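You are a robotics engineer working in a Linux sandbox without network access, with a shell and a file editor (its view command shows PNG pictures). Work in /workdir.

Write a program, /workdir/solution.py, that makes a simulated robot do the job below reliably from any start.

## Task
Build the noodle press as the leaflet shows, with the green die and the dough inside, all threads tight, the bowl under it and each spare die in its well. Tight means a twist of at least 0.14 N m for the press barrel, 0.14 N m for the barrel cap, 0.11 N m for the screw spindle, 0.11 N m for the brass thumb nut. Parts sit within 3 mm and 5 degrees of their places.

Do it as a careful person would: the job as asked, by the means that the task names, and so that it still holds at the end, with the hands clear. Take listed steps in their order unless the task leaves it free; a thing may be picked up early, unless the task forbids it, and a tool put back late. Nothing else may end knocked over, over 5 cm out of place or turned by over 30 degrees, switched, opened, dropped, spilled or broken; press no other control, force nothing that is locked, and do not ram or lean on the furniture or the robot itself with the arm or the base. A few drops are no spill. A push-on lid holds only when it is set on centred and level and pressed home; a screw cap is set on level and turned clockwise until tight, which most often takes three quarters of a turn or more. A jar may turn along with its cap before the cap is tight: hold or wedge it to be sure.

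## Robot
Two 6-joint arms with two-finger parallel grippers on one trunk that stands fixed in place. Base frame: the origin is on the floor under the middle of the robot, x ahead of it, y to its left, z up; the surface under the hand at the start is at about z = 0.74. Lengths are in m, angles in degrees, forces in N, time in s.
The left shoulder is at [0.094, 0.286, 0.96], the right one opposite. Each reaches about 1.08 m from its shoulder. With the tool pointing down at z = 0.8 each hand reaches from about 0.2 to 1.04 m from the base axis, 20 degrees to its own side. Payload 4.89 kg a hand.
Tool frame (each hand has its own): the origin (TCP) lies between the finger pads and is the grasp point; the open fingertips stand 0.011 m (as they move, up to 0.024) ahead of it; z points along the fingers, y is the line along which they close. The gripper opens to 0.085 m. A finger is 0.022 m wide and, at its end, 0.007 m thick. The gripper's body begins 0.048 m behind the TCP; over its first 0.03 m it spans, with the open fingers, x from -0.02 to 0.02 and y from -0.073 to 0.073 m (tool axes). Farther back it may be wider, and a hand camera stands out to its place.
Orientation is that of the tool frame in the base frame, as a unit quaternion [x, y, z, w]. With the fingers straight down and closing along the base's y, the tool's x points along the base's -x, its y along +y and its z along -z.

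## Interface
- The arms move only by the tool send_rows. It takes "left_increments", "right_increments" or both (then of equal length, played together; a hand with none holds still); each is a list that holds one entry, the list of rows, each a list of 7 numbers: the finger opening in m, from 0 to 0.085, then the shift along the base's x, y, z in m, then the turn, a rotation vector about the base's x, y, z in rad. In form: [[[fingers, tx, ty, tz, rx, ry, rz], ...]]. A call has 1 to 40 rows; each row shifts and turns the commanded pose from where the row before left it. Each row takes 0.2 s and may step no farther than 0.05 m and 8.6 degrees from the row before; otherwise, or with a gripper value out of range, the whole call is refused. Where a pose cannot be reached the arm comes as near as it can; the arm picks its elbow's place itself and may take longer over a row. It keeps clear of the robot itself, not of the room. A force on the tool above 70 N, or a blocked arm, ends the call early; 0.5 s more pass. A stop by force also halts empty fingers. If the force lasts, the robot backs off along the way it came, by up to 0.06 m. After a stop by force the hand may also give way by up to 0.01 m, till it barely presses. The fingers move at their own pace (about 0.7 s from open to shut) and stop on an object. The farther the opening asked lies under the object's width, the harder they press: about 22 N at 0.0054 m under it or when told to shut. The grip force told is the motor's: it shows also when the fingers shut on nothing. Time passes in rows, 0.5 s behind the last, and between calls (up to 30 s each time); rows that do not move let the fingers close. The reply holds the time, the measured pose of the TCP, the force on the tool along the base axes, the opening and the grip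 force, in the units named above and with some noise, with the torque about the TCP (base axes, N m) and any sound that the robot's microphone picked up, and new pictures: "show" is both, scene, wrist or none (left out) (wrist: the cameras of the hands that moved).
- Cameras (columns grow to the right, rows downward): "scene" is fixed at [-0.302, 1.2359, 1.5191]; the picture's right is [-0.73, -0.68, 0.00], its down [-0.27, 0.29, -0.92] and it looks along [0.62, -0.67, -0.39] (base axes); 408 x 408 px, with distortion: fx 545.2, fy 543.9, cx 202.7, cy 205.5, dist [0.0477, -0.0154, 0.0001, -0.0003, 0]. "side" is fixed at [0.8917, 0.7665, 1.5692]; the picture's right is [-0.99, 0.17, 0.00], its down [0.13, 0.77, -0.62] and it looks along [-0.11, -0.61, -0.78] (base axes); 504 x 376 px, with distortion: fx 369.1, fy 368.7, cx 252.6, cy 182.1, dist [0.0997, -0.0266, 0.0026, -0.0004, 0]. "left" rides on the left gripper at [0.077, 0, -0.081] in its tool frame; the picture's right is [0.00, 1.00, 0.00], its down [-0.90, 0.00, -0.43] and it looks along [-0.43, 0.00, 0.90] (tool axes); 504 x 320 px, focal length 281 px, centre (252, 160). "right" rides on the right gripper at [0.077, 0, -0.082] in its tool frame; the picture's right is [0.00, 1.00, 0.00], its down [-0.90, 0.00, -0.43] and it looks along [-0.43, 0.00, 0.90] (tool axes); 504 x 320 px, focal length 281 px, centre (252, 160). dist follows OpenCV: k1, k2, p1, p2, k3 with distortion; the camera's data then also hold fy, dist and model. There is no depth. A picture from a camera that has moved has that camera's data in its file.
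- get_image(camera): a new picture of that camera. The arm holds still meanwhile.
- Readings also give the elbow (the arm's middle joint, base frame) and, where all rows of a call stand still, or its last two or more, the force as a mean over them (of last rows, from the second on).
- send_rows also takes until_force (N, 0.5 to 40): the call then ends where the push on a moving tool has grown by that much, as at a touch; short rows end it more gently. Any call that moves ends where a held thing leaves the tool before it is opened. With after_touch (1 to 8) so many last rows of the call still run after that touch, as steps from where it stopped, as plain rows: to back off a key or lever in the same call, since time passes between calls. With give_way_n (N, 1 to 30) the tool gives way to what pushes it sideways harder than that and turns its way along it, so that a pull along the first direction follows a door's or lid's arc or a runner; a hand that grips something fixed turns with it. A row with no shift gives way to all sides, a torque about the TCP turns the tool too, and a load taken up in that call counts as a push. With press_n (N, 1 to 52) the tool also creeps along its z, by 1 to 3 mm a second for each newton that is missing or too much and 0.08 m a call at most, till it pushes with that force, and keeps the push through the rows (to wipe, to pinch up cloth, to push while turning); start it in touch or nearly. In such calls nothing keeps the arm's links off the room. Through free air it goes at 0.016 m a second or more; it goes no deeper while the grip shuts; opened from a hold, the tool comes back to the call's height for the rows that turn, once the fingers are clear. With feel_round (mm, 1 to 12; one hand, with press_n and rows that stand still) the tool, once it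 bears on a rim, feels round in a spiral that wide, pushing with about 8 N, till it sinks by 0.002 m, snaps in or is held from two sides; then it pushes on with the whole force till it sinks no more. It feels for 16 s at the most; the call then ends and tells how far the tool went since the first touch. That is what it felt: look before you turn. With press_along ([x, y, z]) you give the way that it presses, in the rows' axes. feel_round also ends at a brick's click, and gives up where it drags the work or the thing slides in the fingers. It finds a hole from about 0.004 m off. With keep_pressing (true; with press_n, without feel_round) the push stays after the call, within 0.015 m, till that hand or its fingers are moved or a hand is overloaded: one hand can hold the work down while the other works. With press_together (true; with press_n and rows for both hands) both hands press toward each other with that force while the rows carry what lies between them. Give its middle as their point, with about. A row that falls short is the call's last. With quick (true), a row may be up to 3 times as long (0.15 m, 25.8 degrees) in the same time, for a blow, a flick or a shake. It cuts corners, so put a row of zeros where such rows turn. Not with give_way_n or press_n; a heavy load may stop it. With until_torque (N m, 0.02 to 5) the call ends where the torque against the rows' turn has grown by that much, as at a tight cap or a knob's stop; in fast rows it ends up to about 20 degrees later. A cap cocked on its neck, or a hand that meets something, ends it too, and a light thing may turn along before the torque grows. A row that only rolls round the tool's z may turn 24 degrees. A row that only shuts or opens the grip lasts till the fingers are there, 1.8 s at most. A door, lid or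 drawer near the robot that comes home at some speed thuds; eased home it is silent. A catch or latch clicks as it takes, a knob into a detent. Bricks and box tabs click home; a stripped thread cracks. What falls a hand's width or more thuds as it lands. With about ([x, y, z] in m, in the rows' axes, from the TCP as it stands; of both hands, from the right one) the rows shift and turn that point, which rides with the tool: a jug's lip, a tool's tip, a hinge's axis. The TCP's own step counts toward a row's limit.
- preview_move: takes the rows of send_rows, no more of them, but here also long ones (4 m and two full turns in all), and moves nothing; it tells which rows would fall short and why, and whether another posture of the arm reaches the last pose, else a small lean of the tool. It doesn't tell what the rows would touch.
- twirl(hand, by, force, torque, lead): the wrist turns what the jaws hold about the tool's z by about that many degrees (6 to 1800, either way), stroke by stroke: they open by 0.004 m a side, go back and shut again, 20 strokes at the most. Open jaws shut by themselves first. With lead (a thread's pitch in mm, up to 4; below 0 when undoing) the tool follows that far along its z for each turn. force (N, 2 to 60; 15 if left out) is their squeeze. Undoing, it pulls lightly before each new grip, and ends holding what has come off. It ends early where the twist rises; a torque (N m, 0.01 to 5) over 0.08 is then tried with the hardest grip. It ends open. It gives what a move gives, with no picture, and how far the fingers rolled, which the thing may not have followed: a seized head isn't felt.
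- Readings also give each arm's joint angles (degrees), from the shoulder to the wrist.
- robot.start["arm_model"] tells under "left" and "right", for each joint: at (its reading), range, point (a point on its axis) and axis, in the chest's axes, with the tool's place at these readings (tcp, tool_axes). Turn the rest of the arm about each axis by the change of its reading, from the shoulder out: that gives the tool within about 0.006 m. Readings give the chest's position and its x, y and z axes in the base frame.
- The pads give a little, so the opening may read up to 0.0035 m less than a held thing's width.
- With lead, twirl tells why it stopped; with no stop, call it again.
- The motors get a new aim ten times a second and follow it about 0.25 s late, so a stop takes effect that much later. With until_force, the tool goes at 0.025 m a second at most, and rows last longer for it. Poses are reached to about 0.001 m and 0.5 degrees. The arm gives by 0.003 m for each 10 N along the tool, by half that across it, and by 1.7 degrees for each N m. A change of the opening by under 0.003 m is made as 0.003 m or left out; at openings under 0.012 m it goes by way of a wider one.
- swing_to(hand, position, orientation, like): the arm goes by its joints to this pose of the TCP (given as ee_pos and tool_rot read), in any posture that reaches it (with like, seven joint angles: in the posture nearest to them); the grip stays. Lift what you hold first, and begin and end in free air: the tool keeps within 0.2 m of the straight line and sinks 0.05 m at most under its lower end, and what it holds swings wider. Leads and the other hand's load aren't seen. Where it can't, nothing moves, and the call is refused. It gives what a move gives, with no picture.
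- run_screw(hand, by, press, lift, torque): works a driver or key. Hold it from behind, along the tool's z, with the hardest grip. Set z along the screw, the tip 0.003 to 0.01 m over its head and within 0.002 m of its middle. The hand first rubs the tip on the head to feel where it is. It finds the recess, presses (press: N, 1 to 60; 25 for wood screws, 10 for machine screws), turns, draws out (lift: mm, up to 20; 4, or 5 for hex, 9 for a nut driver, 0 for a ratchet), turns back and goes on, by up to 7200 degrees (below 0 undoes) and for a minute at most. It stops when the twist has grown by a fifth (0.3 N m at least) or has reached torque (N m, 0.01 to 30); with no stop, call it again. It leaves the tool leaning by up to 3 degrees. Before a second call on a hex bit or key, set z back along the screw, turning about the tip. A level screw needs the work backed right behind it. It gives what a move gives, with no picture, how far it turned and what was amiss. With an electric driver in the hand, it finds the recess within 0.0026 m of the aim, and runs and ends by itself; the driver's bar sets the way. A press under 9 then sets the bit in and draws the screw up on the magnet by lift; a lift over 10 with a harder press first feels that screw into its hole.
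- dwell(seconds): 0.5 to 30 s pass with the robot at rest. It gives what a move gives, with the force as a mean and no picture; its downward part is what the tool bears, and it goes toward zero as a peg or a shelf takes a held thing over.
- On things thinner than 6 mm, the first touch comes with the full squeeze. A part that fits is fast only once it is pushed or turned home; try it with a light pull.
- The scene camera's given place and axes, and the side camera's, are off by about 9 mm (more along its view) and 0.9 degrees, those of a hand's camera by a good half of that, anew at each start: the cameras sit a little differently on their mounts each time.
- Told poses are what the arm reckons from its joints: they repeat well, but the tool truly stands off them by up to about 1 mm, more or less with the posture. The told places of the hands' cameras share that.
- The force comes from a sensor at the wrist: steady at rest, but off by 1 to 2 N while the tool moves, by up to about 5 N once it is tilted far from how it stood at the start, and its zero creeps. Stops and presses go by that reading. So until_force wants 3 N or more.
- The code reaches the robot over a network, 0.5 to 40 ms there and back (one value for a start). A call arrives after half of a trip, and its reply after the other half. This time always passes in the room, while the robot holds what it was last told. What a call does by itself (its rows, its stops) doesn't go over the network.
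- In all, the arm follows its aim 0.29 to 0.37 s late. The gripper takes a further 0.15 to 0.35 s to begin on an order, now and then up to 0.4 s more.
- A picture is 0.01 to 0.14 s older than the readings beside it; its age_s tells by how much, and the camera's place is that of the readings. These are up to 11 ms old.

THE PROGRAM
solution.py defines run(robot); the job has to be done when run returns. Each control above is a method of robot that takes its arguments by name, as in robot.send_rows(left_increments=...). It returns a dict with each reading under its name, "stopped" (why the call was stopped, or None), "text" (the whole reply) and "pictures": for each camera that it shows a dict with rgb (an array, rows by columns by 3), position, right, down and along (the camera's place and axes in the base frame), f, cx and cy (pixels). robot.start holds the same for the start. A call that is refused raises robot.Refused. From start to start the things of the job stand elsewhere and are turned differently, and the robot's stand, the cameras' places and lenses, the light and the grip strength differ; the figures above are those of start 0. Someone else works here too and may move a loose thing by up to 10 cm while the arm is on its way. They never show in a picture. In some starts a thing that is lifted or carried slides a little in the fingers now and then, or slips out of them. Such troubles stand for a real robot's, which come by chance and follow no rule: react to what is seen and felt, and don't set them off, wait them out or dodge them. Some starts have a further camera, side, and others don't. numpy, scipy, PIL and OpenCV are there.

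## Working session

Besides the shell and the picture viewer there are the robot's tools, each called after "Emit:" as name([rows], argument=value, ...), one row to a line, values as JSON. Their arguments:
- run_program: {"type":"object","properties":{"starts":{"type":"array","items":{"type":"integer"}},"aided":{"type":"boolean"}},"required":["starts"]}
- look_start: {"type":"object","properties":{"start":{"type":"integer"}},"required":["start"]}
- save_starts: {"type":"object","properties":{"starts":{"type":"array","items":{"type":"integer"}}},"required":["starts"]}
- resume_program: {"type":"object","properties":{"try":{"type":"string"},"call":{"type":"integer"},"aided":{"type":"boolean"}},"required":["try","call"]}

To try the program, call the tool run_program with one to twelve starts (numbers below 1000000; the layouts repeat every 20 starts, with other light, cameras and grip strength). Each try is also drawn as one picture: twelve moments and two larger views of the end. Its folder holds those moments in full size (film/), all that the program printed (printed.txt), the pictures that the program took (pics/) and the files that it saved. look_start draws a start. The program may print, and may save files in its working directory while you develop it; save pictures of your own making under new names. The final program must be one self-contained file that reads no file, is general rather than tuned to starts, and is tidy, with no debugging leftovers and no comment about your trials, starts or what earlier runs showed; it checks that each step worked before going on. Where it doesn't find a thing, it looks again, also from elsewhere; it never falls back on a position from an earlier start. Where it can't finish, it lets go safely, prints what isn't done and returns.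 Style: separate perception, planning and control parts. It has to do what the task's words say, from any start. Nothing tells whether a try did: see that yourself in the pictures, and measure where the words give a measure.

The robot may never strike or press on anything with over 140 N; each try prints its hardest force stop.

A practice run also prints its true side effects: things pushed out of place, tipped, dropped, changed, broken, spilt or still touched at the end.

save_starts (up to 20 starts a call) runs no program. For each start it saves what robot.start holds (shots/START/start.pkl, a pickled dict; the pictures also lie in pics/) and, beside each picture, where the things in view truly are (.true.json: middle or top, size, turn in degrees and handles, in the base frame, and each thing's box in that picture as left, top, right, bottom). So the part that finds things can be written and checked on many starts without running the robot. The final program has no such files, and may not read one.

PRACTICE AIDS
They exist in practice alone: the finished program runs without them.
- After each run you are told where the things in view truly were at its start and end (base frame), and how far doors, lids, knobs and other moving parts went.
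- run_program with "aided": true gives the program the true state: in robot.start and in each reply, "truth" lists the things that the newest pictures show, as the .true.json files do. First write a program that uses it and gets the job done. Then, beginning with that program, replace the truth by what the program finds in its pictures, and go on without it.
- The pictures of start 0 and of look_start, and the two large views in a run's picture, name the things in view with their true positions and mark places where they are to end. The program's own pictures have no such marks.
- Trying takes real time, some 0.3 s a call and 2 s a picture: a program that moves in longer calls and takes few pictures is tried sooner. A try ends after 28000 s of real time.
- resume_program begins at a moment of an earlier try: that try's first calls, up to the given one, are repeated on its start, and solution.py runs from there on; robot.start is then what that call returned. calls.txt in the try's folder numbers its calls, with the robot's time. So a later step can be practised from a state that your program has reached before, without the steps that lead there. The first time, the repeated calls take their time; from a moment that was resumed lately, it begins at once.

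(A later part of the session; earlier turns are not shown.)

```bash
cd /workdir && cat src/60_plan.py src/65_leaflet.py
```

```text
# ----------------------------------------------------------------------------
# Planning: how to take a thing and by which legs to bring it to its berth
# ----------------------------------------------------------------------------
PUSH_OPENING = 0.06


@dataclass(eq=False)
class Grip:
    tool: np.ndarray        # the tool's pose in the thing's frame
    width: float
    ajar: float             # the opening with which the fingers come and go
    cost: float = 0.0


def grip_at(tips, axes, width, cost=0.0, slack=12 * MM):
    """The grip that brings the middle between the fingertips' ends to the point tips."""
    return Grip(pose(np.array(tips) - fingertip_reach(width) * axes[:, 2], axes), width, width + slack, cost)


@lru_cache(maxsize=None)
def grips_of(thing):
    """The ways to hold a thing, the best first. The first is the one from straight above."""
    if thing is STAND:
        return [grip_at(np.array([18, 0, 76]) * MM, turn('y', lean) @ tool_axes(yaw), 60 * MM, lean / 30)
                for lean in (0, 15, 30) for yaw in (0, 180)]
    if thing is BOWL:
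        return [grip_at((0, -52 * MM, 28 * MM), turn('x', 9.5) @ turn('y', lean) @ tool_axes(yaw), thing.width,
                        abs(lean) / 30, slack=16 * MM) for lean in (0, 15, -15, 30, -30) for yaw in (0, 180)]
    grips = [grip_at(thing.tips * UP, tool_axes(45 if thing is WHEEL else 0), thing.width, slack=11 * MM)]
    for (width, height), lean, depth in itertools.product(thing.waists, (15, 28, 42, 52, 65, 90, 115, 132), (10, 6, 3)):
        for axes in (tool_axes(0, lean), tool_axes(0, -lean)):
            cost = 0.5 + min(lean, 52) / 50 + lean / 400 + (10 - depth) / 8
            grips.append(grip_at((height * UP + depth * axes[:, 2]) * MM, axes, width * MM, cost))
    return sorted(grips, key=lambda grip: grip.cost)


@dataclass(eq=False)
class Berth:
    """A place to which a thing can be brought, with its way there from free air."""
    way: list               # poses in the support's frame
    support: Thing = None   # what it rests on, if not the table
    from_above: bool = False

    def poses(self, scene):
        return [scene.places[self.support] @ place for place in self.way] if self.support else self.way


@dataclass
class Stance:
    """One arm's hold on a thing at one place. The spin turns the hold about the thing's axis."""
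    space: Workspace
    grip: Grip
    spin: float
    cost: float

    def tool(self, place, in_hand=None):
        return place @ pose(rotation=turn('z', self.spin)) @ (self.grip.tool if in_hand is None else inverse(in_hand))


@dataclass
class Leg:
    pick: Stance
    berth: Berth


def table_berth(place):
    return Berth([raised(place, 0.025), place])


HOLDER_BERTH = Berth([pose(40 * MM * UP), pose(HOLDER_FLOOR * UP)], HOLDER)


class Planner:
    """Chooses arm and grip for a thing and, where no single leg will do, a place to put it down in between."""
    STEEPEST_LEAN = 68

    def __init__(self, scene, spaces):
        self.scene, self.spaces = scene, spaces

    def stance(self, space, thing, grip, way, in_hand=None, now=None):
        """The best spin for a hand that holds the thing all along a way and lets go at its end, or None."""
        spins = np.arange(0, 360, thing.period or 15)
        holds = np.array([Stance(space, grip, spin, 0).tool(np.eye(4), in_hand) for spin in spins])
        tools = way[-1] @ holds
        beyond = pose(2 * MM * unit((way[-1][:3, 3] - space.kinematics.base) * [1, 1, 0]))
        phases = ([(place @ holds, grip.width) for place in reversed(way)]
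                  + [(tools @ pose(-distance * UP), grip.ajar) for distance in (0, 0.01, 0.022)])
        fit = -tools[:, 2, 2] > np.cos(np.radians(self.STEEPEST_LEAN))
        costs = (np.abs(space.kinematics.solve(tools)[1]) / 150) ** 4 + 1.5 * (1 + tools[:, 2, 2])
        if now is not None:
            costs += 0.3 * (np.linalg.norm(tools[:, :3, :3] - now[:3, :3], axis=(1, 2)) > 0.18)
        for poses, _ in phases:
            if fit.any():
                fit &= space.reached(poses) & space.reached(beyond @ poses)
        for poses, opening in phases:
            if fit.any():
                gaps = space.gaps(poses[fit], opening, (thing,))
                costs[fit] += (np.clip(1 - gaps / 0.014, 0, 1) ** 3).sum(axis=1) / 25
                fit[fit] = gaps.min(axis=1) > 0.8 * MM
        if not fit.any() or self.in_own_way(thing, grip):
            return None
        best = np.flatnonzero(fit)[costs[fit].argmin()]
        stretch = np.linalg.norm((tools[best, :3, 3] - space.kinematics.base)[:2])
        return Stance(space, grip, float(spins[best]), float(costs[best] + stretch))

    @staticmethod
    @lru_cache(maxsize=None)
    def in_own_way(thing, grip):
        """Whether the open hand would touch the very thing that it comes for."""
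        points = hand_surface(round(grip.ajar, 3))[0]
        return min(thing.shape.distance(apply(backed(grip.tool, d), points)).min() for d in (0, 0.01, 0.02)) < 0

    def picks(self, thing, place, grips):
        """For each grip and arm that can take the thing at this place, the stance."""
        for grip, space in itertools.product(grips, self.spaces):
            stance = self.stance(space, thing, grip, [raised(place, 0.02), place])
            if stance:
                yield stance

    def loose(self, but):
        return {other: place for other, place in self.scene.places.items()
                if other not in (but, STAND, *self.scene.mounted)}

    def admits(self, berth, thing):
        """Whether the thing passes all loose things on its way into the berth."""
        points = np.vstack([apply(place, thing.shape.filling[::5]) for place in berth.poses(self.scene)])
        return all(other.shape.distance(apply(inverse(place), points)).min() > 4 * MM
                   for other, place in self.loose(thing).items() if other is not berth.support)

    def best_leg(self, thing, picks, berths):
        best, least = None, np.inf
        berths = [berth for berth in berths if self.admits(berth, thing)]
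        for (rank, berth), pick in itertools.product(enumerate(berths), picks):
            cost = pick.cost + pick.grip.cost + 0.4 * rank
            if cost < least and (not berth.from_above or pick.grip is grips_of(thing)[0]):
                drop = self.stance(pick.space, thing, pick.grip, berth.poses(self.scene))
                if drop and cost + drop.cost < least:
                    best, least = Leg(pick, berth), cost + drop.cost
        return best

    def direct_leg(self, thing, place, berths):
        grips = grips_of(thing)[:1] if berths[0].from_above else grips_of(thing)
        return self.best_leg(thing, list(self.picks(thing, place, grips)), berths)

    def free_spots(self, thing, near):
        """Points of the table with room for the thing and a hand, apart from each other, the handiest first."""
        spots = lattice(np.arange(0.40, 0.84, 0.02), steps(0.46, 0.02), [self.scene.table])
        room = np.full(len(spots), 0.1)
        for other, place in self.scene.places.items():
            for height in (0.004, 0.015, 0.03) if other is not thing else ():
                room = np.minimum(room, other.shape.distance(apply(inverse(place), spots + height * UP)))
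        cells = np.round((spots[:, :2] - MAP_CORNER) / MAP_CELL).astype(int)
        inland = cv2.distanceTransform(self.scene.top, cv2.DIST_L2, 3)[cells[:, 1], cells[:, 0]] * MAP_CELL
        costs = np.linalg.norm(spots - near, axis=1) + np.abs(spots[:, 0] - 0.6) - 5 * room
        chosen = []
        for spot in (spots[i] for i in np.argsort(costs) if room[i] > thing.shape.radius + 0.015 and inland[i] > 0.1):
            if all(np.linalg.norm(spot - other) > 0.09 for other in chosen):
                chosen.append(spot)
        return chosen[:8]

    def upright_stops(self, thing, near):
        if thing is SPINDLE:
            return [HOLDER_BERTH] if HOLDER in self.scene.places else []
        yaws = (0, 30, 60) if thing.period else (0,)
        return [table_berth(pose(spot, turn('z', yaw))) for spot in self.free_spots(thing, near) for yaw in yaws]

    def lying_stops(self, thing, near):
        return [table_berth(shifted(resting_pose(thing, 'lying', yaw), spot))
                for spot in (self.free_spots(thing, near) if thing.lying else ()) for yaw in (180, 135, 225, 90, 270)]

    def next_leg(self, thing, berths):
        """The first leg of the shortest chain that ends in one of the berths, or None."""
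        place = self.scene.places[thing]
        leg = self.direct_leg(thing, place, berths)
        if leg:
            return leg
        picks = sorted(self.picks(thing, place, grips_of(thing)), key=lambda pick: pick.cost + pick.grip.cost)
        uprights = [stop for stop in self.upright_stops(thing, place[:3, 3])
                    if self.direct_leg(thing, stop.poses(self.scene)[-1], berths)]
        for stop in uprights:
            leg = self.best_leg(thing, picks, [stop])
            if leg:
                return leg
        for stop in self.lying_stops(thing, place[:3, 3]) if uprights else ():
            leg = self.best_leg(thing, picks, [stop])
            if leg and self.direct_leg(thing, stop.way[-1], uprights[:2]):
                return leg
        return None

    def clearing(self, thing, berths):
        """The part that most crowds a thing or its way in, with stops well away from both; or None."""
        places = [self.scene.places[thing], berths[0].poses(self.scene)[0]]
        middles = np.array([thing.middle(place) for place in places])
        gaps = {other: other.shape.distance(apply(inverse(place), middles)).min()
                for other, place in self.loose(thing).items() if other.width}
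        if not gaps or min(gaps.values()) > thing.shape.radius + 0.06:
            return None
        other = min(gaps, key=gaps.get)
        near = self.scene.places[other][:3, 3]
        stops = self.lying_stops(other, near) if other in LIE_AT_FIRST else self.upright_stops(other, near)
        return other, [stop for stop in stops if min(level_distance(stop.way[-1], place) for place in places) > 0.16]

    def stop_for(self, space, load, grip, near):
        """A berth in which a thing that is in hand can be put down as it was found, or None."""
        uprights, lyings = self.upright_stops(load.thing, near), self.lying_stops(load.thing, near)
        stops = [stop for stop in (uprights + lyings if load.origin[2, 2] > 0.5 else lyings + uprights)
                 if self.stance(space, load.thing, grip, stop.poses(self.scene), load.in_hand)]
        return stops[3 * load.refusals % len(stops)] if stops else None

    def reaches_top(self, stand, spare):
        """Whether a hand gets over the finished press, with that much to spare, if the stand is at this place."""
        top = apply(stand, np.array([*COLLAR_AT, 313]) * MM)
        return any(arm.reaches(pose(top + spare * unit((top - arm.base) * [1, 1, 0]), tool_axes(arm.outward(top))))
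                   for arm in (space.kinematics for space in self.spaces))

    def nearer_stand(self):
        """Where the stand is too far away: the shortest free slide that brings it into reach, as a berth."""
        place = self.scene.places[STAND]
        slides = itertools.product(np.arange(0.01, 0.11, 0.01), (180, 150, 210, 125, 235))
        for distance, way in () if self.reaches_top(place, 4 * MM) else slides:
            berth = Berth([shifted(place, part * distance * heading(way)) for part in (0.5, 1)])
            if self.reaches_top(berth.way[-1], 0.012) and self.direct_leg(STAND, place, [berth]):
                return berth
        return None

    def bowl_push(self, spaces):
        """An arm and its tool poses for pushing the bowl against the pins with both fingers, or None."""
        start = apply(inverse(self.scene.places[STAND]), self.scene.places[BOWL][:3, 3])[1] / MM - 10
        leans = sorted(itertools.product(steps(24, 6), repeat=2), key=lambda pair: np.abs(pair).sum())
        for (first, last), space, yaw in itertools.product(leans, spaces, (90, 270)):
            tools = []
            for y, lean in np.linspace((start, first), (3, last), int((3 - start) / 1.5) + 1):
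                axes = turn('x', lean) @ tool_axes(yaw)
                touch = self.scene.on_stand((COLLAR_AT[0], y - 56), 63)
                tools.append(touch @ backed(pose(rotation=axes), fingertip_reach(PUSH_OPENING) - 15 * MM))
            if space.room([raised(tools[0], 0.03), *tools[::3], tools[-1]], PUSH_OPENING, (BOWL,)) > 1.5 * MM:
                return space, tools
        return None


# ----------------------------------------------------------------------------
# Planning: the leaflet's steps. Heights are those of a part's foot over the table, in millimetres
# ----------------------------------------------------------------------------
@dataclass
class Step:
    thing: Thing
    fitting: str            # how the part goes home
    at: tuple               # where on the stand
    entry: float            # from here it comes straight down
    touch: float            # here it first bears on the press, or is let go
    home: float
    pitch: float = 0.0

    def spot(self, height, y=0.0, yaw=0.0):
        return pose(np.array([self.at[0], self.at[1] + y, height]) * MM, turn('z', yaw))

    def place(self, scene):
        return scene.places[STAND] @ self.spot(self.home)

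    def is_near_home(self, scene):
        """Whether the part is over its place or, if it slides in, on the board in line with it."""
        if self.thing not in scene.places:
            return False
        x, y, z = (inverse(self.place(scene)) @ scene.places[self.thing])[:3, 3] / MM
        if self.fitting == 'slide':
            return abs(x) < 12 and -70 < y < 5 and abs(z) < 10
        return np.hypot(x, y) < 6 and -5 < z < self.entry - self.home + 5

    @property
    def leeway(self):
        """How the part can be off its place after it has been fitted."""
        if self.touch == self.home:
            return Leeway(0.02 if self.fitting == 'slide' else 5 * MM)
        return Leeway(1 * MM, self.thing.period / 2, lift=0.012)

    def accepts(self, home, place):
        too_high = max(4.5, (self.touch - self.home) / 2) * MM
        return level_distance(home, place) < 2.6 * MM and abs(place[2, 3] - home[2, 3]) < too_high

    @cached_property
    def berths(self):
        if self.fitting == 'slide':
            return [Berth([self.spot(self.entry + 30, -93), self.spot(self.entry, -93), self.spot(self.entry, stop),
                           self.spot(self.home, stop)], STAND) for stop in (-25, -35, -45, -55)]
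        lowest = self.touch if self.fitting == 'feed' else self.home
        yaw = -{'key': KEY_TURN, 'screw': START_TURN}.get(self.fitting, 0)
        return [Berth([self.spot(self.entry), self.spot(lowest, yaw=yaw)], STAND, from_above=True)]


START_TURN = 90             # the most that a part is turned before its thread holds
KEY_TURN = 110              # the most that the wheel is turned to find its square
STEPS = [*(Step(die, 'set', WELLS_AT[die.name], 34, 16, 16) for die in SPARE_DIES),
         Step(BOWL, 'slide', COLLAR_AT, 27, 20, 20),
         Step(GREEN_DIE, 'set', COLLAR_AT, 114, 97, 97),
         Step(BARREL, 'screw', COLLAR_AT, 124, 98.3, 89, pitch=3),
         Step(DOUGH, 'feed', COLLAR_AT, 194, 158, 109),
         Step(PISTON, 'feed', COLLAR_AT, 194, 166.6, 151),
         Step(CAP, 'screw', COLLAR_AT, 194, 178.4, 169, pitch=3),
         Step(SPINDLE, 'screw', COLLAR_AT, 207, 192.8, 181, pitch=4),
         Step(WHEEL, 'key', COLLAR_AT, 279, 257, 247.7),
         Step(NUT, 'screw', COLLAR_AT, 278, 267.8, 260, pitch=1.3)]
```

```bash
cd /workdir && cat src/35_fit.py src/40_search.py
```

```text
# ----------------------------------------------------------------------------
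# Perception: fitting a thing's edges to pictures
# ----------------------------------------------------------------------------
class Scene:
    """Where the things are known to be. Mounted parts ride with the stand."""

    def __init__(self, table):
        self.table = table
        self.top = None
        self.places = {}
        self.mounted = []
        self.lost = {}      # for each thing that has gone astray, the points at which to look first

    def put(self, thing, place):
        if thing is STAND and self.mounted:
            shift = place @ inverse(self.places[STAND])
            self.places.update({part: shift @ self.places[part] for part in self.mounted})
        self.places[thing] = place
        self.lost.pop(thing, None)

    def lose(self, thing, *likely):
        self.lost[thing] = [*likely, thing.middle(self.places[thing])]
        if thing not in (STAND, LEAFLET):
            del self.places[thing]

    def on_stand(self, at, height):
        return self.places[STAND] @ pose(np.array([*at, height]) * MM)

    def ground_of(self, thing):
        """The stand for a thing that rests on its board, None for one on the table."""
        return STAND if apply(self.places[thing], thing.shape.corners)[:, 2].min() > self.table + 0.01 else None

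    def group(self, thing):
        """The shapes that move as one with a thing, each with its pose in the thing's frame."""
        riders = self.mounted if thing is STAND else []
        return [(thing.shape, np.eye(4))] + [(part.shape, inverse(self.places[STAND]) @ self.places[part])
                                             for part in riders]

    def others(self, thing):
        apart = [thing, *self.lost] + (self.mounted if thing is STAND or STAND in self.lost else [])
        return [(other.shape, place) for other, place in self.places.items() if other not in apart]


@dataclass
class Leeway:
    """How far a thing may be from where it is expected: a shift along two axes and a turn about the third."""
    shift: float
    turn: float = 0.0
    axes: np.ndarray = None
    lift: float = 0.1 * MM
    tilt: float = 0.01

    def __post_init__(self):
        self.axes = np.eye(3) if self.axes is None else self.axes

    def stiffness(self):
        spread = [self.shift, self.shift, self.lift, *np.radians([self.tilt, self.tilt, self.turn + 0.01])]
        frame = np.kron(np.eye(2), self.axes)
        return frame @ np.diag(1 / np.square(spread)) @ frame.T


def resting_leeway(thing, place, shift):
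    """The leeway of a thing that rests on a level surface."""
    return Leeway(shift, np.degrees(0.6 * shift / thing.shape.radius) if thing.period or is_tilted(place) else 0.0)


@dataclass
class Sighting:
    place: np.ndarray
    support: float      # the share of the edges in view that the pictures confirm
    seen: float         # the share of the edges that is in view, in the best picture


class Outline:
    """The edges that one view would show of a thing that is at about this place."""

    def __init__(self, view, thing, place, scene):
        self.view, self.hub = view, thing.shape.middle
        group = scene.group(thing)
        screens = [(shape, place @ relative) for shape, relative in group] + scene.others(thing)
        columns, whole = [], 0.0
        for shape, relative in group:
            points, tangents, weights = shape.visible_edges(apply(inverse(place @ relative), view.eye))
            whole += weights.sum()
            points, tangents = apply(relative, points), tangents @ relative[:3, :3].T
            world = apply(place, points)
            seen = view.shows(world)
            for screen, at in screens:
                if screen is not shape and seen.any() and self.in_line(screen, at, thing, place):
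                    seen[seen] = ~screen.hides(apply(inverse(at), world[seen]), apply(inverse(at), view.eye))
            columns.append((points[seen], tangents[seen], weights[seen]))
        self.points, self.tangents, self.weights = (np.concatenate(column) for column in zip(*columns))
        self.seen = self.weights.sum() / max(whole, 1e-6)

    def in_line(self, screen, at, thing, place):
        first, second = apply(at, screen.middle) - self.view.eye, thing.middle(place) - self.view.eye
        widths = [screen.radius / np.linalg.norm(first), thing.shape.radius / np.linalg.norm(second)]
        return np.radians(angle_between(first, second)) < np.arcsin(np.minimum(widths, 1)).sum()

    def votes(self, place, shifts):
        """How well the picture's edges agree with the outline, for each shift of the place."""
        view, every = self.view, len(self.points) // 160 + 1
        points = apply(place, self.points[::every])
        normals = view.normals(points, self.tangents[::every] @ place[:3, :3].T)
        layers = np.round(np.arctan2(normals[:, 1], normals[:, 0]) / np.pi * view.DIRECTIONS).astype(np.int32)
        local = apply(inverse(view.pose), points).astype(np.float32)
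        moves = (shifts @ view.pose[:3, :3]).astype(np.float32)
        scale = view.focal / np.maximum(local[:, 2] + moves[:, 2:], 0.01)
        columns, rows = (np.clip((local[:, k] + moves[:, k, None]) * scale + float(view.centre[k] + 0.5),
                                 0, int(view.size[k] - 1)).astype(np.int32) for k in (0, 1))
        return view.edge_maps[layers % view.DIRECTIONS, rows, columns] @ (every * self.weights[::every])

    def match(self, place, reach):
        """Finds the picture's edge beside every point, at most reach pixels away."""
        points = apply(place, self.points)
        pixels = self.view.project(points)
        self.normals = self.view.normals(points, self.tangents @ place[:3, :3].T)
        offsets = steps(reach + 0.5, 0.25)
        probes = (pixels[:, None] + offsets[:, None] * self.normals[:, None]).astype(np.float32)
        profiles = cv2.remap(self.view.image, probes[..., 0], probes[..., 1], cv2.INTER_CUBIC,
                             borderMode=cv2.BORDER_REPLICATE)
        slopes, offsets = np.linalg.norm(profiles[:, 4:] - profiles[:, :-4], axis=2), offsets[2:-2]
        best = (slopes * np.exp(-0.5 * (offsets / reach) ** 2)).argmax(axis=1)
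        strength = slopes[np.arange(len(best)), best] * (best > 0) * (best < len(offsets) - 1)
        self.found = pixels + offsets[best, None] * self.normals
        self.clarity = strength ** 2 / (strength ** 2 + 8 ** 2)

    def equations(self, place, tolerance):
        """The matches' misses and weights, and how the misses follow a twist of the thing and of the camera."""
        view, world = self.view, apply(place, self.points)
        local = apply(inverse(view.pose), world)
        misses = np.sum(self.normals * (self.found - view.pixels(local)), axis=1)
        weights = self.weights * self.clarity / (1 + (misses / tolerance) ** 2)
        inward = -np.sum(self.normals * local[:, :2], axis=1) / local[:, 2]
        by_local = np.c_[self.normals, inward] * view.focal / local[:, 2:]
        by_world = by_local @ view.pose[:3, :3].T
        by_thing = np.c_[by_world, np.cross(world - apply(place, self.hub), by_world)]
        return misses, weights, by_thing, -np.c_[by_local, np.cross(local, by_local)]


def nudged(thing, place, step):
    return shifted(turned_about(place, thing.middle(place), twist(step)[:3, :3]), step[:3])


def outlines_of(views, thing, place, scene):
    outlines = [Outline(view, thing, place, scene) for view in views]
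    return [outline for outline in outlines if len(outline.points) >= 8]


def support_of(outlines, place):
    for outline in outlines:
        outline.match(place, 2.0)
    confirmed = sum(outline.equations(place, 1.0)[1].sum() for outline in outlines)
    return confirmed / max(sum(outline.weights.sum() for outline in outlines), 1e-6)


def align(views, thing, guess, scene, leeway):
    """The place within the leeway at which the outline gathers the most votes."""
    pixel = min(np.linalg.norm(thing.middle(guess) - view.eye) / view.focal for view in views)
    reach = steps(leeway.shift, max(1.5 * pixel, leeway.shift / 14))
    lifts = steps(leeway.lift, 4 * MM) if leeway.lift > 2 * MM else [0.0]
    shifts = lattice(reach, reach, lifts) @ leeway.axes.T
    outlines, best, most = outlines_of(views, thing, guess, scene), guess, 0.0
    for angle in steps(leeway.turn, np.degrees(2.5 * pixel / thing.shape.radius)) if outlines else ():
        place = turned_about(guess, thing.middle(guess), turn(leeway.axes[:, 2], angle))
        votes = sum(outline.votes(place, shifts) for outline in outlines)
        if votes.max() > most:
            best, most = shifted(place, shifts[votes.argmax()]), votes.max()
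    return best


def locate(views, thing, guess, scene, leeway):
    """Fits a thing near the guess: first by votes, then by least squares on the matched edges."""
    place = align(views, thing, guess, scene, leeway)
    stiffness, total = leeway.stiffness(), np.zeros(6)
    for reaches in ((3.0, 2.5), (2.0, 1.5, 1.5)):
        outlines = outlines_of(views, thing, place, scene)
        if not outlines:
            return Sighting(place, 0.0, 0.0)
        for reach in reaches:
            normal, pull = stiffness.copy(), -stiffness @ total
            for outline in outlines:
                outline.match(place, reach)
                misses, weights, by_thing, _ = outline.equations(place, 0.4 * reach)
                normal += by_thing.T @ (weights[:, None] * by_thing) / EDGE_REDUNDANCY
                pull += by_thing.T @ (weights * misses) / EDGE_REDUNDANCY
            step = np.linalg.solve(normal, pull)
            place, total = nudged(thing, place, step), total + step
    return Sighting(place, support_of(outlines, place), max(outline.seen for outline in outlines))


EDGE_REDUNDANCY = 4.0


def calibrate(camera, views, scene):
    """Finds the camera's mount and the stand's place from views all round the stand. Returns the worst support."""
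    place = scene.places[STAND]
    outlines = []
    for view in views:
        own = locate([view], STAND, place, scene, Leeway(0.024, 2.5, lift=0.024, tilt=1.0)).place
        for outline in outlines_of([view], STAND, own, scene):
            outline.match(own, 2.0)
            outlines.append(outline)
    stiffness = np.diag(1 / np.square([0.05, 0.05, 1e-5, 1e-5, 1e-5, 0.1, 0.005, 0.005, 0.005, 0.01, 0.01, 0.01]))
    total = np.zeros(12)
    for tolerance in (30, 10, 4, 2, 1.2, 1.0, 0.8, 0.6, 0.6):
        normal, pull = stiffness.copy(), -stiffness @ total
        for outline in outlines:
            if tolerance < 2:
                outline.match(place, 2.5 * tolerance)
            misses, weights, by_thing, by_mount = outline.equations(place, tolerance)
            slopes = np.c_[by_thing, by_mount]
            normal += slopes.T @ (weights[:, None] * slopes) / EDGE_REDUNDANCY
            pull += slopes.T @ (weights * misses) / EDGE_REDUNDANCY
        step = np.linalg.solve(normal, pull)
        place, camera.mount, total = nudged(STAND, place, step[:6]), camera.mount @ twist(step[6:]), total + step
    return place, [support_of([outline], place) for outline in outlines]


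# ----------------------------------------------------------------------------
# Perception: searching the table for a thing
# ----------------------------------------------------------------------------
MAP_CELL = 3 * MM
MAP_CORNER = np.array([0.2, -0.75])
MAP_SIZE = (350, 500)


def resting_pose(thing, posture, yaw=0.0):
    """How a thing rests on a level surface at z = 0, its middle over the origin. The spindle stands in its holder."""
    foot = HOLDER_FLOOR if thing is SPINDLE else 0.0
    tilt, height = {'upright': (0, foot), 'flipped': (180, thing.height), 'lying': thing.lying}[posture]
    place = pose(height * UP, turn('z', yaw) @ turn('y', tilt))
    return shifted(place, -apply(place, thing.mark.middle) * [1, 1, 0])


def unexplained(view, thing, scene, ground=None):
    """The pixels that show neither the fingers nor a known thing other than this one and its ground."""
    mask, ground = np.zeros_like(view.free), ground or (HOLDER if thing is SPINDLE else None)
    for shape, place in scene.others(thing):
        if not (ground and shape is ground.shape):
            mask |= view.silhouette(shape.hulls, place)
    return view.free & (1 - grown(mask, 1))


def colour_map(views, masks, colours, height):
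    """How much every cell of a level plane shows the colours, as a mean over the views."""
    total, weight = np.zeros((2, *MAP_SIZE[::-1]), np.float32)
    cells = np.array([[MAP_CELL, 0, MAP_CORNER[0]], [0, MAP_CELL, MAP_CORNER[1]], [0, 0, height], [0, 0, 1]])
    for view, mask in zip(views, masks):
        lens = np.array([[view.focal, 0, view.centre[0]], [0, view.focal, view.centre[1]], [0, 0, 1]])
        to_pixels = lens @ (inverse(view.pose) @ cells)[:3]
        trust = mask * view.steepness ** 6 * (view.steepness > 0.5)
        ahead = (np.arange(MAP_SIZE[0]) * to_pixels[2, 0] + np.arange(MAP_SIZE[1])[:, None] * to_pixels[2, 1]
                 + to_pixels[2, 2]) > 0
        for layer, source in ((total, trust * view.share(colours)), (weight, trust)):
            layer += ahead * cv2.warpPerspective(source, to_pixels, MAP_SIZE,
                                                 flags=cv2.INTER_LINEAR | cv2.WARP_INVERSE_MAP)
    return total / (weight + 0.002)


def table_top(views, height):
    """The cells of the map that lie on the table: the hull of the largest wooden area."""
    wood = (colour_map(views, [view.free for view in views], ('wood',), height) > 0.6).astype(np.uint8)
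    _, labels, areas, _ = cv2.connectedComponentsWithStats(cv2.erode(wood, np.ones((5, 5), np.uint8)))
    top = np.zeros_like(wood)
    paint(top, np.argwhere(labels == 1 + areas[1:, cv2.CC_STAT_AREA].argmax())[:, ::-1])
    return top


def footprint_kernel(points):
    """Weights that reward a colour on the points' footprint and count against it just outside."""
    reach = int(np.abs(points[:, :2]).max() / MAP_CELL) + 6
    inside = np.zeros((2 * reach + 1,) * 2, np.uint8)
    columns, rows = np.round(points[:, :2] / MAP_CELL).astype(int).T + reach
    inside[rows, columns] = 1
    inside = cv2.morphologyEx(inside, cv2.MORPH_CLOSE, np.ones((3, 3), np.uint8))
    ring = grown(inside, 4) - grown(inside, 1)
    return (inside / inside.sum() - 0.7 * ring / ring.sum()).astype(np.float32)


def candidates(views, masks, thing, posture, level, region):
    """The places at which the colours in the views suggest the thing, the likeliest first."""
    mark = thing.mark
    period = 360 if posture == 'lying' else thing.period
    spacing = 6 if mark.radius > 0.1 else 12
    rests = [raised(resting_pose(thing, posture, yaw), level) for yaw in np.arange(0, max(period, 1), spacing)]
    height = np.percentile(apply(rests[0], mark.filling)[:, 2], 70)
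    colour = colour_map(views, masks, thing.colours, height)
    fits = np.array([cv2.filter2D(colour, -1, footprint_kernel(apply(rest, mark.filling)),
                                  borderType=cv2.BORDER_REPLICATE) for rest in rests])
    best = fits.max(axis=0) * region
    while best.max() > 0.18:
        row, column = np.unravel_index(best.argmax(), best.shape)
        cv2.circle(best, (int(column), int(row)), int(0.5 * thing.shape.radius / MAP_CELL) + 2, 0, -1)
        yield shifted(rests[fits[:, row, column].argmax()], [*(MAP_CORNER + MAP_CELL * np.array([column, row])), 0])


def colour_agreement(views, masks, thing, place):
    """How well the thing's colours fill its outline at this place, less how far they spill over it."""
    inner, outer = [np.zeros(0)], [np.zeros(1)]
    for view, mask in zip(views, masks):
        share = view.share(thing.colours)
        cells = view.cells(view.project(apply(place, thing.mark.filling)))
        inner.append(share[cells][mask[cells] > 0])
        silhouette = view.silhouette(thing.shape.hulls, place)
        outer.append(share[(grown(silhouette, 6) > grown(silhouette, 2)) & (mask > 0)])
    inner, outer = np.concatenate(inner), np.concatenate(outer)
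    return float(inner.mean() - 1.5 * outer.mean()) if len(inner) else 0.0


def best_views(views, masks, thing, place, count):
    """The views that show the most of a thing from nearest by."""
    points = apply(place, thing.mark.filling[::7])
    worth = [mask[view.cells(view.project(points))].mean() ** 2 / np.linalg.norm(thing.middle(place) - view.eye) ** 2
             for view, mask in zip(views, masks)]
    chosen = [i for i in np.argsort(worth)[::-1][:count] if worth[i] > 0.2 * max(worth)]
    return [views[i] for i in chosen], [masks[i] for i in chosen]


def level_of(ground, scene):
    """The height of the table or, given the stand, of its board, and the cells of the map that it covers."""
    if ground is None:
        return scene.table, cv2.erode(scene.top, np.ones((11, 11), np.uint8), borderValue=0)
    corners, region = apply(scene.places[ground], ground.shape.hulls[0]), np.zeros_like(scene.top)
    paint(region, (corners[:, :2] - MAP_CORNER) / MAP_CELL)
    return corners[:, 2].max(), region


def judge(views, masks, thing, guess, scene):
    """Fits a thing near a guess. Returns how much the colours and edges speak for it, and its place."""
    calibrated = all(view.camera.calibrated for view in views)
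    views, masks = best_views(views, masks, thing, guess, 3 if calibrated else 1)
    if not views:
        return 0.0, guess
    turning = 45 if thing.period == 90 else 12 if thing.period or is_tilted(guess) else 0
    leeway = Leeway(max(0.009, 0.16 * thing.shape.radius), turning, lift=0.0005 if calibrated else 0.012)
    sighting = locate(views, thing, guess, scene, leeway)
    colour = colour_agreement(views, masks, thing, sighting.place)
    return sighting.support * max(colour, 0) * min(1.0, sighting.seen / 0.5), sighting.place


def search(views, thing, scene, postures, ground=None):
    """The place at which colours and edges speak most for the thing, with its score."""
    masks = [unexplained(view, thing, scene, ground) for view in views]
    best, top = None, 0.0
    for posture in postures:
        for rank, place in zip(range(12), candidates(views, masks, thing, posture, *level_of(ground, scene))):
            if rank >= 4 and top > 0.45:
                break
            for yaw in (0, 180) if posture == 'lying' or thing.period == 360 else (0,):
                guess = turned_about(place, apply(place, thing.mark.middle), turn('z', yaw))
                score, fitted = judge(views, masks, thing, guess, scene)
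                if score > top:
                    best, top = fitted, score
    return best, top


def find_leaflet(views, scene):
    """The leaflet faces the robot: it is a wide block that is not wood, with wood before it and at its sides."""
    masks = [unexplained(view, LEAFLET, scene) for view in views]
    wood = colour_map(views, masks, ('wood',), scene.table)
    other = colour_map(views, masks, [colour for colour in HUES if colour != 'wood'], scene.table) * scene.top
    across, cell = steps(0.2, 0.01), MAP_CELL
    areas = [(other, lattice(across, np.arange(0.005, 0.09, 0.01))),
             (wood, lattice(across, np.arange(-0.035, 0, 0.01))),
             (wood, lattice([-0.24, -0.22, 0.22, 0.24], [-0.005, 0.005, 0.015]))]
    guess, best = None, 0.0
    for yaw in -90 + steps(45, 3):
        fit = 0
        for colour, points in areas:
            kernel = np.zeros((171, 171), np.float32)
            columns, rows = np.round(points @ turn('z', yaw)[:2, :2].T / cell).astype(int).T + 85
            kernel[rows, columns] = 1 / len(points)
            fit = fit + cv2.filter2D(colour, -1, kernel, borderType=cv2.BORDER_CONSTANT) / len(areas)
        if fit.max() > best:
            row, column = np.unravel_index(fit.argmax(), fit.shape)
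            guess, best = pose([*(MAP_CORNER + cell * np.array([column, row])), scene.table], turn('z', yaw)), fit.max()
    return locate(views, LEAFLET, guess, scene, Leeway(0.03, 4.0)).place, float(best)
```

```bash
cd /workdir && cat src/30_view.py src/25_catalogue.py src/00_header.py
```

```text
# ----------------------------------------------------------------------------
# Perception: pictures of the hands' cameras
# ----------------------------------------------------------------------------
# Hues are (log red/green, log green/blue), counted from the hue of the table top.
HUES = {'wood': [(0.0, 0.0), (0.03, 0.08), (-0.03, -0.08), (0.07, 0.02)],
        'pale': [(-0.17, -0.32), (-0.11, -0.22), (-0.22, -0.45)],
        'brass': [(0.02, 0.28), (0.08, 0.5), (0.17, 0.7), (-0.08, 0.3)],
        'orange': [(0.35, 0.2), (0.45, 0.45), (0.6, 0.7)],
        'brown': [(0.2, -0.1), (0.25, 0.1), (0.14, -0.2)],
        'red': [(0.5, -0.25), (0.75, -0.25), (1.0, -0.2)],
        'green': [(-0.75, 0.1), (-0.5, 0.05)],
        'mint': [(-0.55, -0.15), (-0.42, -0.2)],
        'blue': [(-0.75, -0.92), (-0.5, -0.8)]}


def paint(mask, polygon):
    hull = cv2.convexHull(np.round(np.clip(polygon, -3000, 3000) * 4).astype(np.int32))
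    cv2.fillConvexPoly(mask, hull, 1, shift=2)


def grown(mask, pixels):
    return cv2.dilate(mask, cv2.getStructuringElement(cv2.MORPH_ELLIPSE, (2 * pixels + 1,) * 2))


class Camera:
    """A hand's camera: how it really sits on its mount, and the hue in which it shows the table."""

    def __init__(self):
        self.mount = np.eye(4)
        self.calibrated = False
        self.wood = np.zeros(2)

    def learn_wood(self, views):
        hues = np.vstack([view.hues[::4, ::4][view.image[::4, ::4, 1] > 60] for view in views])
        self.wood = np.median(hues[(hues[:, 0] > 0.04) & (hues[:, 0] < 0.4) & (hues[:, 1] > 0.18)], axis=0)


class View:
    """One picture, with the place of the camera that took it."""
    DIRECTIONS = 8

    def __init__(self, picture, camera, tool, opening):
        axes = np.column_stack([picture['right'], picture['down'], picture['along']])
        self.told = pose(picture['position'], Rotation.from_matrix(axes).as_matrix())
        self.focal, self.centre = picture['f'], np.array([picture['cx'], picture['cy']]) - 0.5
        self.image = cv2.GaussianBlur(picture['rgb'].astype(np.float32), (0, 0), 0.6)
        self.size = np.array(self.image.shape[1::-1])
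        self.camera, self.tool, self.opening = camera, tool, opening
        self.finger_masks = {}

    @property
    def pose(self):
        return self.told @ self.camera.mount

    @property
    def eye(self):
        return self.pose[:3, 3]

    def pixels(self, local):
        return local[..., :2] / np.maximum(local[..., 2:], 0.01) * self.focal + self.centre

    def project(self, points):
        return self.pixels(apply(inverse(self.pose), points))

    def normals(self, points, tangents):
        along = unit(self.project(points + 0.1 * MM * tangents) - self.project(points))
        return along[:, ::-1] * [-1, 1]

    def silhouette(self, hulls, place):
        mask = np.zeros(self.image.shape[:2], np.uint8)
        for hull in hulls:
            local = apply(inverse(self.pose) @ place, hull)
            if (local[:, 2] > 0.01).sum() > 2:
                paint(mask, self.pixels(local))
        return mask

    @property
    def free(self):
        """The pixels that neither the fingers nor the picture's border spoil."""
        margin = 3 if self.camera.calibrated else 16
        if margin not in self.finger_masks:
            mask = 1 - grown(self.silhouette(finger_hulls(self.opening), self.tool), margin)
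            mask[:2], mask[-2:], mask[:, :2], mask[:, -2:] = 0, 0, 0, 0
            self.finger_masks[margin] = mask
        return self.finger_masks[margin]

    def cells(self, pixels):
        column, row = np.moveaxis(np.clip(np.round(pixels), 0, self.size - 1).astype(int), -1, 0)
        return row, column

    def shows(self, points):
        return self.free[self.cells(self.project(points))] > 0

    @cached_property
    def steepness(self):
        """For every pixel, the cosine of the angle between its ray and straight down."""
        rays = (lattice(*map(np.arange, self.size[::-1]))[:, ::-1] - self.centre) / self.focal
        downward = unit(np.c_[rays, np.ones(len(rays))]) @ self.told[:3, :3].T @ -UP
        return downward.reshape(self.size[::-1]).astype(np.float32)

    @cached_property
    def hues(self):
        logs = np.log(self.image + 6)
        return logs[..., :2] - logs[..., 1:]

    @cached_property
    def shares(self):
        """For each colour, how well every pixel fits it, from 0 to 255."""
        hues = self.hues - self.camera.wood.astype(np.float32)
        misfits = np.array([np.min([np.hypot(hues[..., 0] - u, 0.8 * (hues[..., 1] - v)) for u, v in samples], axis=0)
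                            for samples in HUES.values()])
        odds = np.exp((misfits.min(axis=0) - misfits) / 0.025)
        shares = dict(zip(HUES, (255 * odds / odds.sum(axis=0)).astype(np.uint8)))
        brightness = self.image.sum(axis=2)
        darkness = 1 - brightness / (cv2.medianBlur((brightness / 3).astype(np.uint8), 31) * 3.0 + 1)
        shares['dark'] = (255 * np.clip((darkness - 0.35) / 0.2, 0, 1)).astype(np.uint8)
        return shares

    def share(self, colours):
        return sum(self.shares[colour] for colour in colours).astype(np.float32) / 255

    @cached_property
    def edge_maps(self):
        """For each direction of an edge's normal, how clearly such an edge passes by every pixel."""
        dx, dy = (cv2.Sobel(self.image, cv2.CV_32F, *order, ksize=3) / 8 for order in ((1, 0), (0, 1)))
        angles = np.arange(self.DIRECTIONS) * np.pi / self.DIRECTIONS
        slopes = np.array([np.linalg.norm(dx * np.float32(np.cos(a)) + dy * np.float32(np.sin(a)), axis=2)
                           for a in angles])
        across = np.maximum(slopes - 1.2 * np.roll(slopes, self.DIRECTIONS // 2, axis=0), 0)
        return np.array([cv2.GaussianBlur(255 * layer / (layer + 8), (0, 0), 0.8) * self.free
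                         for layer in across]).astype(np.uint8)


class Imprint:
    """The edges of a held thing as the hand's camera showed them when the fingers had shut on it."""
    REACH = 40

    def __init__(self, view, thing, place):
        self.rows, self.columns = np.nonzero(grown(view.silhouette(thing.shape.hulls, place), 2) & view.free)
        self.pattern = self.sample(view, 0)
        self.least_likeness = 0.28 if thing.squash else 0.1     # metal mirrors other things as it is turned

    def sample(self, view, shift):
        edges = view.edge_maps[:, np.clip(self.rows + shift, 0, view.size[1] - 1), self.columns].ravel()
        return unit(edges - edges.mean())

    def slide(self, view):
        """By how many pixels the thing has slid since then, or None where the picture no longer shows it."""
        likeness = [self.pattern @ self.sample(view, shift) for shift in range(-self.REACH, self.REACH + 1)]
        return abs(int(np.argmax(likeness)) - self.REACH) if max(likeness) > self.least_likeness else None


# ----------------------------------------------------------------------------
# The catalogue: the things on the table, each in a frame with its foot at z = 0
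# ----------------------------------------------------------------------------
@dataclass(eq=False)
class Thing:
    name: str
    shape: Shape
    colours: tuple
    period: float = 0.0     # the turn about z that brings it onto itself; 0 for a round thing
    width: float = 0.0      # between the fingers
    tips: float = 0.0       # height of the fingertips' ends when it is held from above
    waists: tuple = ()      # the width and the height, in millimetres, of each band that the fingers can take
    lying: tuple = ()       # tilt of its axis and height of its origin when it lies on its side
    flips: bool = False     # whether it can also rest upside down, and differs then
    squash: float = 0.0     # how far the fingers may press into a soft thing
    mark: Shape = None      # the part that shows its colours, where that is not the whole

    def __post_init__(self):
        self.mark = self.mark or self.shape

    @property
    def height(self):
        return self.shape.corners[:, 2].max()

    @property
    def postures(self):
        return ('upright',) + ('lying',) * bool(self.lying) + ('flipped',) * self.flips

    def middle(self, place):
        return apply(place, self.shape.middle)


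def die(name, colour):
    shape = Shape([Turned([(0, 0), (21, 0), (21, 11), (20, 12), (0, 12)])],
                  [Circle(20.6, 11.4), Circle(20.7, 0.6, 0.4), Flank((21, 1), (21, 11))])
    return Thing(name, shape, (colour,), width=42 * MM, tips=6 * MM, waists=((42, 9),), lying=(90, 21 * MM))


def spoke_edges(angle):
    return [Line(turn('z', angle) @ [15, side, 9.5], turn('z', angle) @ [35, side, 9.5], 0.6) for side in (-3.6, 3.6)]


COLLAR_AT = (-35, 0)
HOLDER_FLOOR = 5 * MM
WELLS_AT = {'orange die': (98, 0), 'blue die': (98, 60), 'white die': (98, -60)}

STAND = Thing('stand', Shape(
    [Block((-135, -95, 0), (135, 95, 20)), Block((-115, -30, 80), (45, 30, 86)),
     Block((-115, -30, 20), (-109, 30, 80)), Block((39, -30, 20), (45, 30, 80)),
     Turned([(18, 86), (24.3, 86), (24.3, 100), (21.5, 100), (21.5, 97), (18, 97)], COLLAR_AT),
     Block((-77.5, 36, 20), (-70.5, 43, 34)), Block((0.5, 36, 20), (7.5, 43, 34))],
    [*rectangle((-135, -95), (135, 95), 20, corner=12), *rectangle((-115, -30), (45, 30), 86),
     Circle(24.3, 100, at=COLLAR_AT), Circle(18, 97, 0.5, COLLAR_AT),
     *(Circle(22, 20, 0.7, at) for at in WELLS_AT.values())]), ('brown', 'red', 'orange'), period=360)
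LEAFLET = Thing('leaflet', Shape(
    [Block((-210, 0, 0), (210, 3, 304), turn('x', -29.2)), Block((-210, 0, 0), (210, 193, 3)),
     Block((-210, 187, -32), (210, 190, 236), turn('x', 9.6))],
    [Line((-205, 0, 1), (0, 0, 1)), Line((0, 0, 1), (205, 0, 1)), Line((-205, 148, 265), (205, 148, 265), 0.3),
     *(Line((x, 2, 4), (x, 100, 179)) for x in (-210, 210))]), ('pale',), period=360)
HOLDER = Thing('spindle holder', Shape(
    [Block((-35, -35, 0), (35, 35, 30))],
    [*rectangle((-35, -35), (35, 35), 30, 0.5, corner=6), Circle(6.8, 30, 2.0)]), ('dark',), period=90,
    mark=Shape([Turned([(0, 28), (6.5, 28), (6.5, 30), (0, 30)])]))
SAUCER = Thing('saucer', Shape([Turned([(0, 0), (37.5, 0), (37.5, 6), (0, 6)])], [Circle(37.5, 4)]), ('mint',))

GREEN_DIE, ORANGE_DIE = die('green die', 'green'), die('orange die', 'orange')
BLUE_DIE, WHITE_DIE = die('blue die', 'blue'), die('white die', 'pale')
BOWL = Thing('bowl', Shape(
    [Turned([(0, 0), (47.6, 0), (55.5, 43), (54, 44), (52.6, 43), (45.5, 3), (0, 3)])],
    [Circle(55.5, 42.4), Circle(52.7, 43), Circle(47.6, 0.6, 0.3), Flank((48.5, 3), (54.5, 39), 0.5)]),
    ('pale',), width=4 * MM)
BARREL = Thing('barrel', Shape(
    [Turned([(26, 0), (29.8, 0), (29.8, 24), (21.8, 24), (21.8, 92), (18.7, 92), (18.7, 20), (26, 20)])],
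    [Circle(29.2, 0), Circle(29.3, 24), Circle(26.2, 0, 0.5), Circle(18.6, 91.6), Circle(21.7, 91.7),
     Flank((29.8, 1), (29.8, 23)), Flank((21.8, 26), (21.8, 90), 1.5)]),
    ('pale',), width=44 * MM, tips=62 * MM, waists=((44, 50),), lying=(96.8, 32.4 * MM), flips=True)
DOUGH = Thing('dough', Shape(
    [Turned([(0, 0), (14, 0), (17.2, 4), (17.2, 38), (14, 42), (0, 42)])],
    [Brow(16.2, 40.3, 1.5), Circle(16.2, 1.7, 0.4), Flank((17.2, 5), (17.2, 37))]),
    ('pale',), width=34.5 * MM, tips=27 * MM, waists=((34.5, 24),), lying=(90, 17.2 * MM), squash=2.8 * MM)
PISTON = Thing('piston', Shape(
    [Turned([(0, 0), (18.4, 0), (18.4, 12), (7, 12), (7, 28), (0, 28)])],
    [Circle(18.3, 11.7), Circle(6.6, 27.7), Circle(18.3, 0.4, 0.4), Flank((18.3, 1), (18.3, 11)),
     Flank((7, 13), (7, 27))]),
    ('brass',), width=14 * MM, tips=17 * MM, waists=((14, 23), (36.8, 7)), lying=(90, 18.4 * MM))
CAP = Thing('cap', Shape(
    [Turned([(24, 0), (28.8, 0), (28.8, 18), (12.1, 18), (12.1, 28), (7.8, 28), (6, 26), (6, 14), (24, 14)])],
    [Circle(28.4, 17.9), Circle(12.1, 27.9), Circle(6, 26.5), Circle(28.5, 0.3, 0.3), Circle(24, 0, 0.5),
     Flank((28.7, 1), (28.7, 17)), Flank((12.1, 19), (12.1, 27), 0.5)]),
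    ('pale',), width=57.5 * MM, tips=4 * MM, waists=((57.5, 12),), lying=(90, 28.8 * MM), flips=True)
SPINDLE = Thing('spindle', Shape(
    [Turned([(0, 0), (5.4, 0), (5.4, 54), (13.8, 54), (13.8, 66.5), (6.5, 66.5), (6.5, 78), (3.8, 78), (3.8, 92),
             (0, 92)])],
    [Circle(13.2, 54.2), Circle(13.2, 66.4), Circle(4.5, 0.3), Circle(2.5, 91.6, 0.5), Flank((5.2, 3), (5.2, 52)),
     Flank((13.6, 55), (13.6, 65.5), 2.0), Flank((3.8, 80), (3.8, 90))]),
    ('pale',), width=27.5 * MM, tips=53 * MM, waists=((27.5, 60),), lying=(82, 5.5 * MM))
WHEEL = Thing('wheel', Shape(
    [Turned([(36.5, 0), (45, 0), (45, 9), (43, 12), (38.5, 12), (36.5, 9)]),
     Turned([(0, 0), (13.2, 0), (13.2, 12), (0, 12)]),
     Block((-37, -3.5, 2), (37, 3.5, 9.5)), Block((-3.5, -37, 2), (3.5, 37, 9.5))],
    [Circle(45, 8.5, 0.6), Circle(13.2, 11.8), *rectangle((-5.8, -5.8), (5.8, 5.8), 11.8, 2.0),
     *(edge for angle in range(0, 360, 90) for edge in spoke_edges(angle))]),
    ('red',), period=90, width=32.5 * MM, tips=2 * MM)
NUT = Thing('thumb nut', Shape(
    [Turned([(0, 0), (8.2, 0), (8.2, 6), (12.9, 6), (12.9, 17), (12, 18), (0, 18)])],
    [Circle(12.3, 17.5), Circle(12.7, 6, 0.6), Circle(8.2, 0, 0.3), Flank((12.8, 7), (12.8, 17))]),
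    ('brass',), width=25.5 * MM, tips=7 * MM, waists=((25.5, 13),), lying=(90, 12.9 * MM), flips=True)

SPARE_DIES = (ORANGE_DIE, BLUE_DIE, WHITE_DIE)
LIE_AT_FIRST = (BARREL, SPINDLE)
LOOSE_THINGS = (BOWL, WHEEL, SAUCER, BARREL, CAP, GREEN_DIE, *SPARE_DIES, DOUGH, SPINDLE, PISTON, NUT, HOLDER)

FULLY_OPEN = 0.085
CAMERA_AT = np.array([0.077, 0.0, -0.081])
CAMERA_ALONG = unit([-0.43, 0.0, 0.90])


def fingertip_reach(opening):
    """How far the fingertips stand ahead of the TCP: the fingers swing on links as they close."""
    return float(np.sqrt(0.057 ** 2 - (opening / 2 - 0.0053) ** 2) - 0.0325)


def finger_pieces(opening):
    """A finger's pad, its back and its links: half their width along x and their outline in y and z, in millimetres."""
    half, tip = opening / 2 / MM, fingertip_reach(opening) / MM
    knuckle = (62 + half * 0.2, -64 - half * 0.5)
    return [(11, [(half, tip), (half + 7, tip), (half + 7, tip - 38), (half, tip - 38)]),
            (8, [(half + 7, tip - 2), (half + 13, tip - 9), (half + 14, tip - 38), (half + 7, tip - 38)]),
            (19, [(half + 2, tip - 39), (half + 28, tip - 42), (half + 28, tip - 54), (half + 2, tip - 52)]),
            (19, [(half + 2, tip - 45), (half + 14, tip - 45), (20, -84), (6, -84)]),
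            (14, [(half + 18, tip - 50), (half + 30, tip - 45), knuckle, (knuckle[0] - 12, knuckle[1] - 8)])]


def finger_hulls(opening):
    """Convex pieces of both fingers in the tool frame, as corner points."""
    return [np.array([(x, side * y, z) for x in (-depth, depth) for y, z in outline]) * MM
            for side in (-1, 1) for depth, outline in finger_pieces(opening)]


"""Builds the noodle press in the order of its leaflet.

The file has five parts: models (geometry, shapes, the catalogue of things), perception, planning, control,
and the job, which strings them together and checks every step.
"""
import contextlib
import itertools
from dataclasses import dataclass
from functools import cached_property, lru_cache

import cv2
import numpy as np
from scipy.spatial.transform import Rotation
```

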